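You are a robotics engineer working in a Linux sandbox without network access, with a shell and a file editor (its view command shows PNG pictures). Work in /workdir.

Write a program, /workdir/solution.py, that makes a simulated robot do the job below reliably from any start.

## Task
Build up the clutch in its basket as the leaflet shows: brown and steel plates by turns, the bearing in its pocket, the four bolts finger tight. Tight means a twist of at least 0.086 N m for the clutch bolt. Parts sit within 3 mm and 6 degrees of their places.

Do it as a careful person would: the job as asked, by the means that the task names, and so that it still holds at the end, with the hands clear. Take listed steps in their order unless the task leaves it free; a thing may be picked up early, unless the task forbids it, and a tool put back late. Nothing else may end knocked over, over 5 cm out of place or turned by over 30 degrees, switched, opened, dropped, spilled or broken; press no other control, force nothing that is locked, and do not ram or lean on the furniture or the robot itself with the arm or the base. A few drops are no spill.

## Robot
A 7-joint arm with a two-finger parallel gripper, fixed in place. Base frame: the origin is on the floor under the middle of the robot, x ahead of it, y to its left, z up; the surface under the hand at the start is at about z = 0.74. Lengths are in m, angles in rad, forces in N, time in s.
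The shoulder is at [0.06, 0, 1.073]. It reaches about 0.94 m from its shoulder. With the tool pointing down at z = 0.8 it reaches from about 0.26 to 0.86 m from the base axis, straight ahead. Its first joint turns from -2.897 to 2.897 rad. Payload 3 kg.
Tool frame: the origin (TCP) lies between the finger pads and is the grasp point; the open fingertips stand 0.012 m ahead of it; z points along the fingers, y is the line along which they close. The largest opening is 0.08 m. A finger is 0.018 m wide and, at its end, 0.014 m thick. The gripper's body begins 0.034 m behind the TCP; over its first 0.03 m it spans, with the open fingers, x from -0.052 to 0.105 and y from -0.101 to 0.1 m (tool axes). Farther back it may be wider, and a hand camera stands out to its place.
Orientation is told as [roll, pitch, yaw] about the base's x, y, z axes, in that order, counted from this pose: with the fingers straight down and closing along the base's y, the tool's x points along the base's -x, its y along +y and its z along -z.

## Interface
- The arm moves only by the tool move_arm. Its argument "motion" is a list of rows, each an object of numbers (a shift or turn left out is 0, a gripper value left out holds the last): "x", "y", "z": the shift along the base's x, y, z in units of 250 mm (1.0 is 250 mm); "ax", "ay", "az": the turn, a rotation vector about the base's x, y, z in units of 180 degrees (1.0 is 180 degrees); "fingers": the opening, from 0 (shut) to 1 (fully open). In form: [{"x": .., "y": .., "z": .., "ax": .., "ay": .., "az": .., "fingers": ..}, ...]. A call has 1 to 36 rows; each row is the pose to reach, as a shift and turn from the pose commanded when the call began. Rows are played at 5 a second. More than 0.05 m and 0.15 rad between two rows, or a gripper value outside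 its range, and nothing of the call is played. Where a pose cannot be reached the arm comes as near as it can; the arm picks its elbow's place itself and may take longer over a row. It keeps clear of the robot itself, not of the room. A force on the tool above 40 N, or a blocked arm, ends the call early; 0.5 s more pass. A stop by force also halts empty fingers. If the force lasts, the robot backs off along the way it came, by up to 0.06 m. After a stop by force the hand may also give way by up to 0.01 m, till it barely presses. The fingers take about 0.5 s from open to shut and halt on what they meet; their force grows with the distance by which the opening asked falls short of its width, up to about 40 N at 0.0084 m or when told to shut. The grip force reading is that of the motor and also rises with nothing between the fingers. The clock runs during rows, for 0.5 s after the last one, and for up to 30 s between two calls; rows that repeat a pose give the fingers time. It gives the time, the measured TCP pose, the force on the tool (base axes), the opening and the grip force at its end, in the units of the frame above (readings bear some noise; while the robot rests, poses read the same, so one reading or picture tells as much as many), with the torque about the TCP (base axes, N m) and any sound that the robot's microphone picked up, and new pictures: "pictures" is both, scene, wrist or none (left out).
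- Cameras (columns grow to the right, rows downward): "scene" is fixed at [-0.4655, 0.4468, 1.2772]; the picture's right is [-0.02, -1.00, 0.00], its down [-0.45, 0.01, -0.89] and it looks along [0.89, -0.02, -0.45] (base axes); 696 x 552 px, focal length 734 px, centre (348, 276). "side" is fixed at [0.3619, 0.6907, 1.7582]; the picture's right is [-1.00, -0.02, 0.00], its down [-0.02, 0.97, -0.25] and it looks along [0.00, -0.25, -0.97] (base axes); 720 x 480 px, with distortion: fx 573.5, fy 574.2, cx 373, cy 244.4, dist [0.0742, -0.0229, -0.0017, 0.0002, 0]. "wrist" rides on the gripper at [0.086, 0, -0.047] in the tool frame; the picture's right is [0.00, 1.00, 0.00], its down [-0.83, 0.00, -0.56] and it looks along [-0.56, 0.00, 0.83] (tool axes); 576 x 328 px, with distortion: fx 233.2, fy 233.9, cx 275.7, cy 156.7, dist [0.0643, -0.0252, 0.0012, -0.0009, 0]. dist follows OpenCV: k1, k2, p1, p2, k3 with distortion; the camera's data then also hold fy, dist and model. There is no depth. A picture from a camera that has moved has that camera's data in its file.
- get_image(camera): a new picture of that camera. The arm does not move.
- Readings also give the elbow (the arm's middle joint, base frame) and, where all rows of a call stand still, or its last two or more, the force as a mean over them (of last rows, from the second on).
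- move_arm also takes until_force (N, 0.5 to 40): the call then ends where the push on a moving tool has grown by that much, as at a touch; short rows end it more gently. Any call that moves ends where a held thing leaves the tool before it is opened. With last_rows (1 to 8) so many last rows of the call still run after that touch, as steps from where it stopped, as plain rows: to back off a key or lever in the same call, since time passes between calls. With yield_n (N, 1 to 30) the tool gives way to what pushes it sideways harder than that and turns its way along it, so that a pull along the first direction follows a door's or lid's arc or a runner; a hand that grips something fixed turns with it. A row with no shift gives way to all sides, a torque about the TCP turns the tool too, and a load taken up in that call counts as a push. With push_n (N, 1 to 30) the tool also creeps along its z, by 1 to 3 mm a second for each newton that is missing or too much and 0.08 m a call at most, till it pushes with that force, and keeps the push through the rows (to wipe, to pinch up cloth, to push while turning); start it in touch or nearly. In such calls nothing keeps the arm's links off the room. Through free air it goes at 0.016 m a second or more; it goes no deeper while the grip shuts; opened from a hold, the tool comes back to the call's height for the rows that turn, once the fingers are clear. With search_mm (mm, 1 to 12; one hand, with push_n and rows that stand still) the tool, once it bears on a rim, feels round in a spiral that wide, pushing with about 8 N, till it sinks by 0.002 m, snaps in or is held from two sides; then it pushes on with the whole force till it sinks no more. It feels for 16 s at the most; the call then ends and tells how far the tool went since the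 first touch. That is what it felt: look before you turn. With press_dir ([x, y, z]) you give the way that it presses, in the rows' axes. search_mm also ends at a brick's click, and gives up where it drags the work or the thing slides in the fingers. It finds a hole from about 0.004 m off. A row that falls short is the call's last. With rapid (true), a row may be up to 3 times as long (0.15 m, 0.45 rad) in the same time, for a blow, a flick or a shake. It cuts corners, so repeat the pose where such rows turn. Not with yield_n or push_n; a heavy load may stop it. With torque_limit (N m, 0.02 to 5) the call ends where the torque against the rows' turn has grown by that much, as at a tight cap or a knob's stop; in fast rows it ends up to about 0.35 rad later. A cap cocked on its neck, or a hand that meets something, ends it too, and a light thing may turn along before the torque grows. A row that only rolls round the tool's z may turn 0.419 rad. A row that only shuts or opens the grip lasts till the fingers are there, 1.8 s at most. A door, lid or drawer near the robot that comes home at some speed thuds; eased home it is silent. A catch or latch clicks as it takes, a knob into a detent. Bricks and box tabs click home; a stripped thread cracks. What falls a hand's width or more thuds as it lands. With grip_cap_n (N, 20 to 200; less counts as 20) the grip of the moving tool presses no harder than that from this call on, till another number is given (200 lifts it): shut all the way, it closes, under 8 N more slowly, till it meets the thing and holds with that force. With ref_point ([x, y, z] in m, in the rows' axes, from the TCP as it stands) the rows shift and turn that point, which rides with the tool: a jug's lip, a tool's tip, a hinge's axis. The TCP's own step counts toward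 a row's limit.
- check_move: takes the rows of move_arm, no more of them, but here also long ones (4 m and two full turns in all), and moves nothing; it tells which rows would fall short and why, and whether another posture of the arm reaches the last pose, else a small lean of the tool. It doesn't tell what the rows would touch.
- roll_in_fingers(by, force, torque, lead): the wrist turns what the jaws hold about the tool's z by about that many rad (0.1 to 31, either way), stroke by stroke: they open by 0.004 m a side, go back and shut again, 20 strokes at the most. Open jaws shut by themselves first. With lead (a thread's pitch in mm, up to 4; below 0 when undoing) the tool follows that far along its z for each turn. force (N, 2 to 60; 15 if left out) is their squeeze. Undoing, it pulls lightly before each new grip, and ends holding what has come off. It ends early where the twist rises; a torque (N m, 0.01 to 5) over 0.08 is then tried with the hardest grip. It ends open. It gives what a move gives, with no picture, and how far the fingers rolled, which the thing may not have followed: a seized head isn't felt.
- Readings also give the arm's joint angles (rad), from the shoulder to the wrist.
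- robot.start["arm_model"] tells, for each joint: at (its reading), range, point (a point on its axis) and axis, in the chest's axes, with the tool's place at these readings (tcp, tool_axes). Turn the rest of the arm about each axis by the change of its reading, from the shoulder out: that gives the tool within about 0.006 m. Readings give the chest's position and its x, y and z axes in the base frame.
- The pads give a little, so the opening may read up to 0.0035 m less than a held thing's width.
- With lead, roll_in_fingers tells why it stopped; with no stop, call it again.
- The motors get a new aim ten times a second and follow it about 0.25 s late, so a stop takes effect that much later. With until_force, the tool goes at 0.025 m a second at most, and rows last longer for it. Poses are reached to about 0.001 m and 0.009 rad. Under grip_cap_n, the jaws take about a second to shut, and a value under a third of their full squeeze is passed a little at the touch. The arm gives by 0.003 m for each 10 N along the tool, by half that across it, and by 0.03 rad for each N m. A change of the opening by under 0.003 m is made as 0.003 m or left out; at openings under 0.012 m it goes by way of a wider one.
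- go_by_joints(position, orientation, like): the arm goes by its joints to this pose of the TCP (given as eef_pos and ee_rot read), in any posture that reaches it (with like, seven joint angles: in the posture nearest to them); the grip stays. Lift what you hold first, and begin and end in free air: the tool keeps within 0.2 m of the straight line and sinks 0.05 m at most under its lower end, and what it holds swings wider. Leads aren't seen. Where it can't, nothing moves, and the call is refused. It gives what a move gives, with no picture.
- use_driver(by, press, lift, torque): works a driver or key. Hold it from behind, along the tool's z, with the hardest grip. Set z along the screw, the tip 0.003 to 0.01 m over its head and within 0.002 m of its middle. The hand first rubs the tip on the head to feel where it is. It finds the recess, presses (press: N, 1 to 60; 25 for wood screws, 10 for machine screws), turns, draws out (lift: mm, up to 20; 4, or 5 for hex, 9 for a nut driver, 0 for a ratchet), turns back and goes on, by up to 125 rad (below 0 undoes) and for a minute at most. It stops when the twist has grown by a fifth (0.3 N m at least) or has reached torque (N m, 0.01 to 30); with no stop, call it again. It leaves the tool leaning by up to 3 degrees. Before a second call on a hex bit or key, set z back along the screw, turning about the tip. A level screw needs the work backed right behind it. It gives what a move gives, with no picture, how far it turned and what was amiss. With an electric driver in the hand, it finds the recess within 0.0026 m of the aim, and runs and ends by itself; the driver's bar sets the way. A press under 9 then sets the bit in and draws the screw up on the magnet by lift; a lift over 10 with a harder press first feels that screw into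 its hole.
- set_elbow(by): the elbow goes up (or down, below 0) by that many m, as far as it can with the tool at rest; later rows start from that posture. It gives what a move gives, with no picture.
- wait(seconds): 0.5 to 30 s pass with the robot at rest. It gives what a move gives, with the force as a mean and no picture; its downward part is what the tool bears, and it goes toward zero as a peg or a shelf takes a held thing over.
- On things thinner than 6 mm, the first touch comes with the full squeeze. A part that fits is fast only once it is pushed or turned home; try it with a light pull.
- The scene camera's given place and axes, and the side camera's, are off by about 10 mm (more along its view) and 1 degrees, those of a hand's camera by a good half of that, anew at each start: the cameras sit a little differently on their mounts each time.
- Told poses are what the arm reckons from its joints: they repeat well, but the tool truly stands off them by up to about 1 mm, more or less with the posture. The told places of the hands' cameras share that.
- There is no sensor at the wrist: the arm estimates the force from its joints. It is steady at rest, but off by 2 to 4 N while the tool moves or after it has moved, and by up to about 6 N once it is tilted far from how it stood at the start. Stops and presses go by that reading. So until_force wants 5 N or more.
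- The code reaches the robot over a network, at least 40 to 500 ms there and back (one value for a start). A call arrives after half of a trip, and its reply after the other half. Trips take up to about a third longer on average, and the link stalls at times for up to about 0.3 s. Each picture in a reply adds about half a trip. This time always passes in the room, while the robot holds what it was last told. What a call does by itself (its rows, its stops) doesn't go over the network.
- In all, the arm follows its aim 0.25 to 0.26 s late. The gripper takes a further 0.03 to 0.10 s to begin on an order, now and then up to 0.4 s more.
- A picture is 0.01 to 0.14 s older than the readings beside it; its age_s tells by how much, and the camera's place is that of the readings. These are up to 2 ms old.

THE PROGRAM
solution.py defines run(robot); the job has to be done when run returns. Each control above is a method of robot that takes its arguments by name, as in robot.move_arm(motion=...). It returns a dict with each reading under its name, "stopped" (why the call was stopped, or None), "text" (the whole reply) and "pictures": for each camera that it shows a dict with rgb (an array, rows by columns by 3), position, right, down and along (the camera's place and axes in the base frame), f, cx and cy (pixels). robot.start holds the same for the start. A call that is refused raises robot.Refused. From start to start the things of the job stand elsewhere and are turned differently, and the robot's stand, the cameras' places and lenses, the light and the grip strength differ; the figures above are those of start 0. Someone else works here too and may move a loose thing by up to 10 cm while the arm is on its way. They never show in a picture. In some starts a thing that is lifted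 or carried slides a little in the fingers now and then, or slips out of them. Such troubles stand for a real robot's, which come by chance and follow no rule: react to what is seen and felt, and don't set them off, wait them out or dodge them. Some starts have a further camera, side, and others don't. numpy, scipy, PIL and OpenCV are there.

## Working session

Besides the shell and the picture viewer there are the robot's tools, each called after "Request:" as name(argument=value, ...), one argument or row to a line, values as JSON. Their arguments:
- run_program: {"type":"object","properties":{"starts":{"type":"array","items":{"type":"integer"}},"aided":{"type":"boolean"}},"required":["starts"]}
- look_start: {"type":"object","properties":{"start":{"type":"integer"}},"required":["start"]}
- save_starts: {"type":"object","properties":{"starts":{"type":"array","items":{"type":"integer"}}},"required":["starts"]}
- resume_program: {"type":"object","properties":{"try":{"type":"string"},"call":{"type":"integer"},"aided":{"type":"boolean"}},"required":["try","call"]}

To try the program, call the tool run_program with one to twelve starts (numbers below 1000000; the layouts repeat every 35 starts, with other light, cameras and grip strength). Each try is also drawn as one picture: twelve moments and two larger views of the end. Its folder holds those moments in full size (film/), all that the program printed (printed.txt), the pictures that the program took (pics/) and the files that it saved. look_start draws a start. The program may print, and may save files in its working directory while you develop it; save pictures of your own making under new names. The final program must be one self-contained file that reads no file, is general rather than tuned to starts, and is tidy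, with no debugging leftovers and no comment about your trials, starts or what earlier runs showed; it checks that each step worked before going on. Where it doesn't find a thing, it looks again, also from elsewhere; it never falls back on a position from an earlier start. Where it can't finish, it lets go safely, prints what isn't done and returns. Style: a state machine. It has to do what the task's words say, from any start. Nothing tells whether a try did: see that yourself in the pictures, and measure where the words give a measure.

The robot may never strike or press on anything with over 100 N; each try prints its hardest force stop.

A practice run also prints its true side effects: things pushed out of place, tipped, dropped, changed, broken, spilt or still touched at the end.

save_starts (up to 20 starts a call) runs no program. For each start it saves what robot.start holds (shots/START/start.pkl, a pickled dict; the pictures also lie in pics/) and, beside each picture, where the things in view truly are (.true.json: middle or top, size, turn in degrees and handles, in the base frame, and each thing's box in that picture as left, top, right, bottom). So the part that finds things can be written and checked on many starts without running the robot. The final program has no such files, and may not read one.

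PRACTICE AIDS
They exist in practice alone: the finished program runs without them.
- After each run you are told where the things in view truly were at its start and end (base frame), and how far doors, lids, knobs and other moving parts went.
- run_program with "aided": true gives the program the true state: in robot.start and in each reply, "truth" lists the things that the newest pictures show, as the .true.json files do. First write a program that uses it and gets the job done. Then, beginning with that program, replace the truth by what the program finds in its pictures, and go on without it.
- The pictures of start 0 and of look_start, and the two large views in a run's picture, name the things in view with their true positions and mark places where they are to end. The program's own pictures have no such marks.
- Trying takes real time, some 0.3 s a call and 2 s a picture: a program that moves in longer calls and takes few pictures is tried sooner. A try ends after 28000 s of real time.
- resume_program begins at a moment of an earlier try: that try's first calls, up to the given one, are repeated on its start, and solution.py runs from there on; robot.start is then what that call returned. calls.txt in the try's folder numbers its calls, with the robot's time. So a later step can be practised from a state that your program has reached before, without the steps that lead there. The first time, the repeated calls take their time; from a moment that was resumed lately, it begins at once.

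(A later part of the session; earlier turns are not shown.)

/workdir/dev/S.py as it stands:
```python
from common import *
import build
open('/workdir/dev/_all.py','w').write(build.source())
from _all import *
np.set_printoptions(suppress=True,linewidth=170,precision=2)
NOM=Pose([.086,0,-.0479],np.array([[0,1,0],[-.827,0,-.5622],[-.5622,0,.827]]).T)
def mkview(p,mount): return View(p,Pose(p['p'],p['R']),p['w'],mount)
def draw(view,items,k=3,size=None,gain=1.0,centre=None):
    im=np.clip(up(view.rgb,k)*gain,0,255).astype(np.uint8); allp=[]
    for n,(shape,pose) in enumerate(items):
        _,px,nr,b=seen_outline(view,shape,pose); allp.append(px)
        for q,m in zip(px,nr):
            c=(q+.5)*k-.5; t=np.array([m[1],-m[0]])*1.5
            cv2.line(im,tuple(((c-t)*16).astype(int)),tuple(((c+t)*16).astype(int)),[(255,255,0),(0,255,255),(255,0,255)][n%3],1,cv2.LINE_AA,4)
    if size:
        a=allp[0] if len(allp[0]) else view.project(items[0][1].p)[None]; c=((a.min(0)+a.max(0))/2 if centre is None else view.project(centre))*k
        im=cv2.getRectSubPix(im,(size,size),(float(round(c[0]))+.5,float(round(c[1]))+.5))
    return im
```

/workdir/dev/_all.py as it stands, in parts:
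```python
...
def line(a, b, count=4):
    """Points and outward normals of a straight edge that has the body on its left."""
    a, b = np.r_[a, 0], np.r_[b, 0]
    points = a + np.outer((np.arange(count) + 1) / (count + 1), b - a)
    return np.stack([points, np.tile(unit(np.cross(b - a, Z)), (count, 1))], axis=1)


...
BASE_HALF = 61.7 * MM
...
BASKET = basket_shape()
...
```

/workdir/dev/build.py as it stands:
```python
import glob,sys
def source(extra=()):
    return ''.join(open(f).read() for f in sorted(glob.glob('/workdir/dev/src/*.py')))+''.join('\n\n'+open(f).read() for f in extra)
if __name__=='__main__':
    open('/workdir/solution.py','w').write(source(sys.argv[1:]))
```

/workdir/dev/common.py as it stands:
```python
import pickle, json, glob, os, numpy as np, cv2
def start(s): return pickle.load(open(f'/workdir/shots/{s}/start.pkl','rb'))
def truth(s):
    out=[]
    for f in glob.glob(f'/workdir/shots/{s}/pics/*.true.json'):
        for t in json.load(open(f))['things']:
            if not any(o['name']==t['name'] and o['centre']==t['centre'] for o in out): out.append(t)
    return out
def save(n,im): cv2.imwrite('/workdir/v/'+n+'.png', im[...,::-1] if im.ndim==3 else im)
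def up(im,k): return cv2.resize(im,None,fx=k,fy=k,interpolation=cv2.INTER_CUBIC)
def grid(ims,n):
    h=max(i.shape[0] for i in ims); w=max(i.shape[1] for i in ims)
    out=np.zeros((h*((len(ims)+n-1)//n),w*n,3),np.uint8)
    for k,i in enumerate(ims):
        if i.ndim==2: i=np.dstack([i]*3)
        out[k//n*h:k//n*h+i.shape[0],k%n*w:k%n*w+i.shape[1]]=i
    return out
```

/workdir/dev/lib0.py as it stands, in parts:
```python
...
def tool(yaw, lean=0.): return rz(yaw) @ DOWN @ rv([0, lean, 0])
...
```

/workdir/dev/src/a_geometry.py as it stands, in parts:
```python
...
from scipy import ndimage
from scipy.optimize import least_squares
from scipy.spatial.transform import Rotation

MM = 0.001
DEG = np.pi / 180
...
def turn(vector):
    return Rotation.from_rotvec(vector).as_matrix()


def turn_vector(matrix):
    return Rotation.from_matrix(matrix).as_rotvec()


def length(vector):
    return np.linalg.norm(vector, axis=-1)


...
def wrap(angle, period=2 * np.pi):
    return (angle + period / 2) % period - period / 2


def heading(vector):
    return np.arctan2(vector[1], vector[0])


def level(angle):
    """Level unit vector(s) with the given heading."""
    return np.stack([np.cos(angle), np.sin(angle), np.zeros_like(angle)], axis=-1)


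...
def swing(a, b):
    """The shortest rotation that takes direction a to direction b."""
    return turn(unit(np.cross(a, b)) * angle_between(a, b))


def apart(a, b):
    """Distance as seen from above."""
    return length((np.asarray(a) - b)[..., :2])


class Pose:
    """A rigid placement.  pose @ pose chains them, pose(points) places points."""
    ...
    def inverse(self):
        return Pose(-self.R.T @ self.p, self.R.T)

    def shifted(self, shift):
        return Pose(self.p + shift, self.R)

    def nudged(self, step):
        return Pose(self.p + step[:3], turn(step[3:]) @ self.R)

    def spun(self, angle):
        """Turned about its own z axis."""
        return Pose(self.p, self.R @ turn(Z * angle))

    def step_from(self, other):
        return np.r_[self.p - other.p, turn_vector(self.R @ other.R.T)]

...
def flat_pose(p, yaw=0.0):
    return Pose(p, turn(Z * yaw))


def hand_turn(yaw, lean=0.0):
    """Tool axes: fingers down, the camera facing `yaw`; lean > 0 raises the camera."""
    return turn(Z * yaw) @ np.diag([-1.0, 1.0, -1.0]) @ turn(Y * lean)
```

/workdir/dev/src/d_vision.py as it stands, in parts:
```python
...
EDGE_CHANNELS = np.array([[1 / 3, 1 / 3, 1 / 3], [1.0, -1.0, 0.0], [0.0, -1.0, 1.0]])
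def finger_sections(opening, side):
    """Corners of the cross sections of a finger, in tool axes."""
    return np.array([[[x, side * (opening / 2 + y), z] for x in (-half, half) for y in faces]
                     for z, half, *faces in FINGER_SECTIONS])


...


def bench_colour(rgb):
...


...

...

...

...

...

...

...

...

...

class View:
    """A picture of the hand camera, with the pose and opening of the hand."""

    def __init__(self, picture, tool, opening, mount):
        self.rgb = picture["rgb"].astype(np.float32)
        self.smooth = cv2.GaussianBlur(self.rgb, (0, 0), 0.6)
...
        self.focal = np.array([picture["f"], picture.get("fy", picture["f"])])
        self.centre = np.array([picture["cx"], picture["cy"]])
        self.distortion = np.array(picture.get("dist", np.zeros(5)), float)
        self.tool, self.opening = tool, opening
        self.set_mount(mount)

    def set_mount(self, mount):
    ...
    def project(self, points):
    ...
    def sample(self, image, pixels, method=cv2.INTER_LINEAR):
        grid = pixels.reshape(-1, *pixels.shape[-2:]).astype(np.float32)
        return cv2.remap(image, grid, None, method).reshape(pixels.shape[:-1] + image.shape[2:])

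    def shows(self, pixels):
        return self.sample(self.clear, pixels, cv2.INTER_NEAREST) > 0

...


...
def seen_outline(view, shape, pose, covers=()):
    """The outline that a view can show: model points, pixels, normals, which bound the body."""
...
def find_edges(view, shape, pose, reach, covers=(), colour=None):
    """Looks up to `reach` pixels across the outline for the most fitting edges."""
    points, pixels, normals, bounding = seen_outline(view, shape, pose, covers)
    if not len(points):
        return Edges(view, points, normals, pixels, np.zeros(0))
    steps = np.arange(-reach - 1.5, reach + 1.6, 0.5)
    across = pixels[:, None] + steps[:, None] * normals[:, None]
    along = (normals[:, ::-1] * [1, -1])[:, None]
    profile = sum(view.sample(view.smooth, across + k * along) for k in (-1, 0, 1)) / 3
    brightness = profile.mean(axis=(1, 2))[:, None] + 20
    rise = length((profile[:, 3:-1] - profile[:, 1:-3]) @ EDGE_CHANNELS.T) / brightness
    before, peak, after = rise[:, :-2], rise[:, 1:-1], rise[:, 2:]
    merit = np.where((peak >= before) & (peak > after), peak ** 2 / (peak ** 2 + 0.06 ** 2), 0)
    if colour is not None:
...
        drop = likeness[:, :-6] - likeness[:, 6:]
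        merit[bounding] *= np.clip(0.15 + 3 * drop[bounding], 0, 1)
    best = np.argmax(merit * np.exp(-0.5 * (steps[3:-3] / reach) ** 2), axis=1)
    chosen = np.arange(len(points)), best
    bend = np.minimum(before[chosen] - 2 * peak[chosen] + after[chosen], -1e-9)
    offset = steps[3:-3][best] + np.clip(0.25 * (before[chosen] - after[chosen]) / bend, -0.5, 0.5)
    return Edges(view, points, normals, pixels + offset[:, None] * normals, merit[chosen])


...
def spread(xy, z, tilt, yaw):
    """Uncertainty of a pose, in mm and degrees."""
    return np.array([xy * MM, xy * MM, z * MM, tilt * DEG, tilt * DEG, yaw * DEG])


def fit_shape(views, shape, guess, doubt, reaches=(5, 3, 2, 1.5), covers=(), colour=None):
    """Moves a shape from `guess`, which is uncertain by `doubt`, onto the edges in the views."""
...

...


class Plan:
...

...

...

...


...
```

View /workdir/v/a.png

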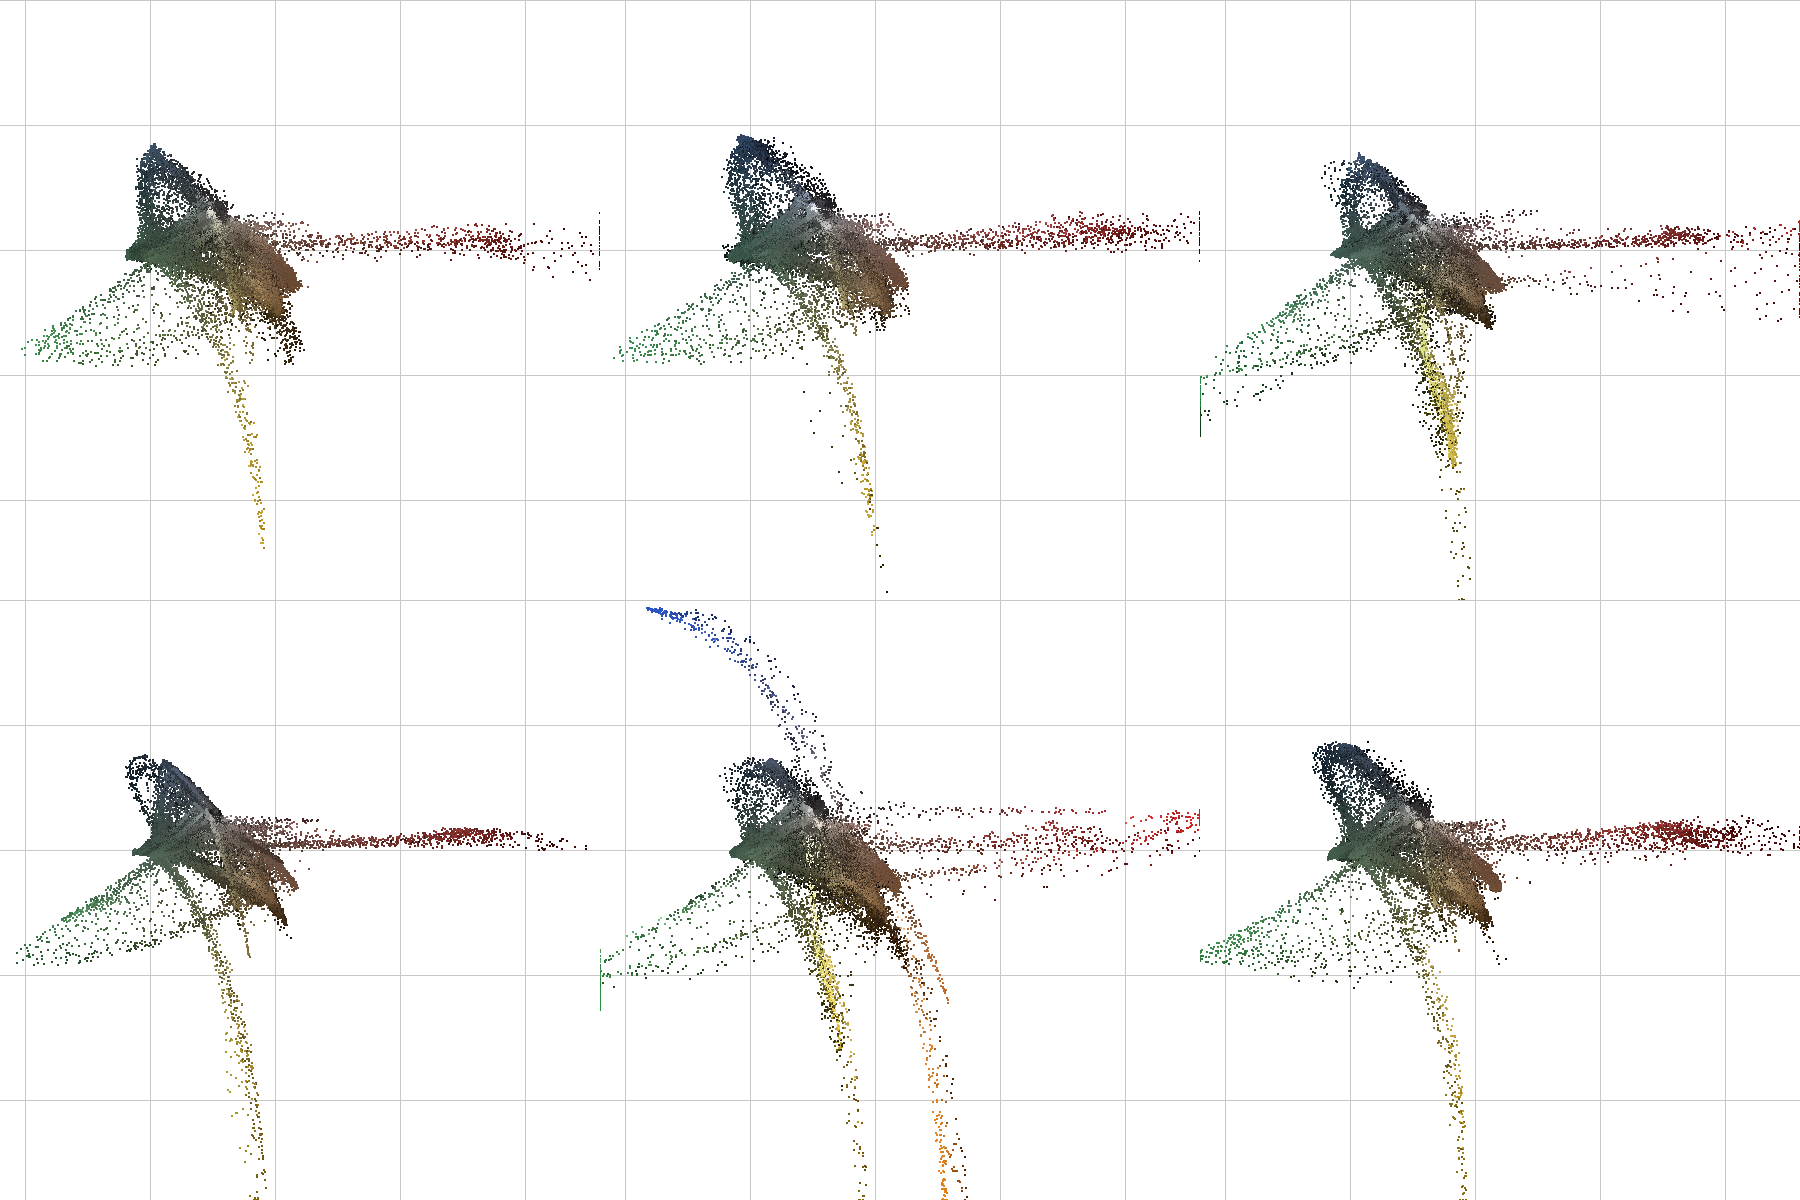

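```bash
cd /workdir/dev; python3 - <<'E'
s=open('src/d_vision.py').read()
s=s.replace('''class View:
    """A picture of the hand camera, with the pose and opening of the hand."""
''','''def ramp(value, none, full):
    return np.clip((value - none) / (full - none), 0, 1)


def bench_colour(rgb):
    """Log colour of the green bench in a picture: the reference for all other colours."""
    log = np.log(cv2.blur(rgb, (5, 5))[::3, ::3].reshape(-1, 3) + 4)
    over_red, over_blue = log[:, 1] - log[:, 0], log[:, 1] - log[:, 2]
    green = (over_red + over_blue > 0.3) & (over_red > 0.1) & (over_blue > 0)
    return np.median(log[green] if green.sum() > 50 else log, axis=0)


class Colours:
    """How far (0 to 1) pixels have each of the colours that occur on the bench."""

    def __init__(self, rgb, reference):
        log = np.log(np.maximum(rgb, 0) + 4) - reference
        self.r, self.b = log[..., 0] - log[..., 1], log[..., 2] - log[..., 1]
        self.light = log[..., 1]

    def green(self):
        return ramp(np.hypot(self.r, self.b), 0.2, 0.1)

    def blue(self):
        return ramp(self.b - 0.8 * self.r, 0.05, 0.18) * ramp(self.b, 0.14, 0.24)

    def grey(self):
        neutral = ramp(np.hypot(self.r - 0.27, self.b - 0.15), 0.2, 0.09)
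        return neutral * ramp(self.light, -0.55, -0.3)

    def black(self):
        return ramp(self.light, -0.15, -0.5) * ramp(np.abs(self.r - 0.32), 0.27, 0.14) \\
            * ramp(np.abs(self.b - 0.14), 0.24, 0.12)

    def gold(self):
        return ramp(-self.b - 1.3 * self.r, -0.36, -0.22) * ramp(self.r, 0.12, 0.22)

    def brown(self):
        return ramp(self.r - self.b, 0.25, 0.42) * ramp(self.r, 0.9, 0.75) * (1 - self.gold())

    def red(self):
        return ramp(self.r + self.b, 0.55, 0.95)


class View:
    """A picture of the hand camera, with the pose and opening of the hand."""
''')
s=s.replace('''        self.focal =''','''        self.reference = bench_colour(self.rgb)
        self.focal =''')
s=s.replace('''        return self.sample(self.clear, pixels, cv2.INTER_NEAREST) > 0
''','''        return self.sample(self.clear, pixels, cv2.INTER_NEAREST) > 0

    def colours_at(self, points):
        """The colours seen towards points of the room, and which points are in view."""
        pixels = self.project(points)
        return Colours(self.sample(self.smooth, pixels), self.reference), self.shows(pixels)
''')
s=s.replace("likeness = colour(profile)","likeness = colour(Colours(profile, view.reference))")
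s+='''

def slide_onto_edges(view, shape, guess, reach, covers=()):
    """Shifts a pose across the view, by up to `reach` pixels, to where its outline fits best."""
    _, pixels, normals, _ = seen_outline(view, shape, guess, covers)
    if not len(pixels):
        return guess
    channels = np.log(cv2.GaussianBlur(view.rgb, (0, 0), 1.2) + 20) @ EDGE_CHANNELS.T
    slopes = [slope.astype(np.float32) for slope in np.gradient(channels, axis=(1, 0))]
    steps = np.arange(-reach, reach + 0.1, 1.5)
    shifts = np.array(list(itertools.product(steps, steps)))
    rise = length(sum(view.sample(slope, shifts[:, None] + pixels) * normals[:, [axis]]
                      for axis, slope in enumerate(slopes)))
    best = shifts[np.argmax(np.mean(rise / (rise + 0.04), axis=1))]
    depth = view.camera.inverse()(guess(shape.points.mean(axis=0)))[2]
    return guess.shifted(view.camera.R[:, :2] @ (best / view.focal * depth))


class Plan:
    """A level grid of points in the room, on which pictures are compared with stencils."""

    def __init__(self, frame, half_x, half_y, cell):
        self.frame, self.cell = frame, cell
        self.local = self.grid(half_x, half_y)
        self.points = frame(self.local)

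    def grid(self, *halves):
        x, y = (np.arange(-round(h / self.cell), round(h / self.cell) + 1) for h in halves)
        return np.stack(np.broadcast_arrays(x[:, None], y, 0), axis=-1) * self.cell

    def means(self, values, weights, stencil):
        """The weighted mean of `values` under a stencil, for each place of its middle."""
        kernel = (stencil / stencil.sum()).astype(np.float32)
        total, weight = (cv2.filter2D(layer.astype(np.float32), -1, kernel,
                                      borderType=cv2.BORDER_CONSTANT)
                         for layer in (values * weights, weights))
        return total / np.maximum(weight, 0.6)


def find_basket(view, height):
    """The best place for a square blue base under a round grey body, and how well it fits."""
    plan = Plan(flat_pose([*view.tool.p[:2], height + 7 * MM]), 0.45, 0.45, 2.5 * MM)
    colours, seen = view.colours_at(plan.points)
    blue, green = colours.blue(), colours.green()
    patch = plan.grid(0.11, 0.11)
    body = plan.means(np.maximum(colours.grey(), colours.black()), seen, length(patch) < 0.055)
    best = 0.0, None
    for yaw in np.arange(0, 90, 3) * DEG:
        square = np.abs(patch @ turn(Z * yaw)).max(axis=-1) - BASE_HALF
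        corners = plan.means(blue - green, seen, (square < 0) & (length(patch) > 0.063))
        border = plan.means(green - blue, seen, (square > 0) & (square < 10 * MM))
        score = body * np.maximum(corners, 0) * np.maximum(border, 0)
        if score.max() > best[0]:
            place = plan.points.reshape(-1, 3)[score.argmax()]
            best = float(score.max()), flat_pose([*place[:2], height], yaw)
    return best


def solve_mount(views, fits, mount, basket, told):
    """The camera's mount and the basket's pose that explain the fits of several views best."""
    seen = [view.camera.inverse() @ fit.pose for view, fit in zip(views, fits)]
    arm_noise = np.diag(spread(0.3, 0.3, 0.08, 0.08) ** 2)
    scales = [np.linalg.cholesky(np.linalg.inv(np.linalg.inv(fit.information) + arm_noise)).T
              for fit in fits]

    def errors(step):
        trial_mount, trial_basket = mount.nudged(step[:6]), basket.nudged(step[6:])
        terms = [scale @ (view.tool @ trial_mount @ pose).step_from(trial_basket)
                 for view, pose, scale in zip(views, seen, scales)]
        return np.concatenate([*terms, trial_mount.step_from(told) / spread(6, 6, 0.7, 0.7),
                               trial_basket.axis[:2] / (0.03 * DEG)])

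    step = least_squares(errors, np.zeros(12), x_scale=MM, loss="soft_l1", f_scale=2.0).x
    basket = basket.nudged(step[6:])
    return mount.nudged(step[:6]), flat_pose(basket.p, basket.yaw)
'''
open('src/d_vision.py','w').write(s)
s=open('src/a_geometry.py').read()
s=s.replace("from scipy.spatial.tr","from scipy.optimize import least_squares\nfrom scipy.spatial.tr")
open('src/a_geometry.py','w').write(s)
E
cat > t1.py <<'E'
from S import *
import time
far={}
for s in range(35):
    d=start(s); tool=Pose(d['eef_pos'],Rotation.from_euler('xyz',d['ee_rot']).as_matrix()@hand_turn(0))
    v=View(d['pictures']['wrist'],tool,.08,NOM); t=time.time()
    sc,p=find_basket(v,.74)
    g=slide_onto_edges(v,BASKET,p,6); f=fit_shape([v],BASKET,g,spread(8,8,1,3))
    print(s,round(sc,2),p.p[:2],round(p.yaw/DEG),'r %.2f az %.0f q %.2f'%(apart(p.p,[.06,0,0]),heading(p.p-[.06,0,0])/DEG,f.quality),end=' | ' if s%3<2 else '\n')
    for x in truth(s): far.setdefault(x['name'],[]).append(round(float(apart(x['centre'],[.06,0,0])),3))
print(time.time()-t)
for k,v in far.items(): print(k,sorted(v)[:2],sorted(v)[-10:],sum(x>.78 for x in v))
E
python3 t1.py
```

```text
0 0.42 [0.42 0.48] 45 r 0.60 az 53 q 0.54 | 1 0.34 [0.48 0.54] 45 r 0.69 az 52 q 0.57 | 2 0.32 [0.38 0.45] 45 r 0.55 az 55 q 0.75
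3 0.37 [0.32 0.45] 42 r 0.52 az 60 q 0.57 | 4 0.1 [0.36 0.48] 45 r 0.56 az 58 q 0.76 | 5 0.32 [0.38 0.46] 45 r 0.56 az 55 q 0.55
6 0.39 [0.44 0.39] 45 r 0.54 az 45 q 0.74 | 7 0.51 [0.41 0.48] 45 r 0.59 az 54 q 0.81 | 8 0.28 [ 0.68 -0.01] 0 r 0.62 az -1 q 0.48
9 0.36 [0.37 0.5 ] 45 r 0.59 az 58 q 0.77 | 10 0.35 [0.37 0.58] 45 r 0.66 az 62 q 0.70 | 11 0.31 [0.55 0.47] 45 r 0.68 az 44 q 0.42
12 0.29 [0.55 0.48] 45 r 0.69 az 44 q 0.62 | 13 0.31 [0.45 0.51] 45 r 0.65 az 52 q 0.61 | 14 0.52 [0.44 0.45] 45 r 0.59 az 50 q 0.50
15 0.1 [0.87 0.15] 0 r 0.82 az 11 q 0.22 | 16 0.27 [0.49 0.55] 45 r 0.70 az 52 q 0.46 | 17 0.37 [0.35 0.47] 45 r 0.55 az 59 q 0.68
18 0.31 [0.42 0.48] 45 r 0.60 az 53 q 0.64 | 19 0.31 [0.68 0.14] 0 r 0.64 az 13 q 0.55 | 20 0.33 [0.33 0.52] 45 r 0.58 az 63 q 0.61
21 0.36 [0.58 0.37] 45 r 0.64 az 35 q 0.54 | 22 0.3 [0.31 0.5 ] 45 r 0.56 az 64 q 0.60 | 23 0.38 [0.42 0.42] 45 r 0.55 az 50 q 0.52
24 0.39 [0.49 0.46] 45 r 0.63 az 47 q 0.61 | 25 0.57 [0.52 0.42] 45 r 0.62 az 43 q 0.61 | 26 0.26 [0.34 0.55] 45 r 0.62 az 63 q 0.60
27 0.34 [0.41 0.54] 45 r 0.65 az 57 q 0.72 | 28 0.32 [0.56 0.47] 45 r 0.69 az 43 q 0.61 | 29 0.35 [0.53 0.51] 45 r 0.69 az 47 q 0.65
30 0.28 [0.69 0.04] 0 r 0.63 az 3 q 0.71 | 31 0.42 [0.39 0.51] 45 r 0.61 az 57 q 0.70 | 32 0.29 [0.42 0.48] 45 r 0.60 az 53 q 0.47
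33 0.27 [0.32 0.52] 45 r 0.59 az 63 q 0.70 | 34 0.31 [0.59 0.34] 0 r 0.63 az 33 q 0.44 | 0.5789933204650879
friction plate [0.374, 0.384] [0.841, 0.841, 0.846, 0.848, 0.849, 0.852, 0.86, 0.871, 0.871, 0.875] 23
steel plate [0.366, 0.38] [0.8, 0.802, 0.808, 0.824, 0.825, 0.832, 0.833, 0.841, 0.851, 0.883] 13
pressure plate [0.665, 0.687] [0.795, 0.801, 0.804, 0.807, 0.813, 0.832, 0.834, 0.851, 0.852, 0.869] 13
clutch spring [0.365, 0.384] [0.81, 0.817, 0.836, 0.836, 0.842, 0.849, 0.85, 0.851, 0.854, 0.883] 22
lifter plate [0.381, 0.423] [0.546, 0.553, 0.554, 0.554, 0.556, 0.558, 0.56, 0.574, 0.59, 0.609] 0
release bearing [0.348, 0.355] [0.509, 0.511, 0.514, 0.515, 0.537, 0.548, 0.549, 0.558, 0.576, 0.581] 0
clutch bolt [0.422, 0.444] [0.644, 0.665, 0.667, 0.673, 0.676, 0.685, 0.686, 0.699, 0.719, 0.733] 0
```

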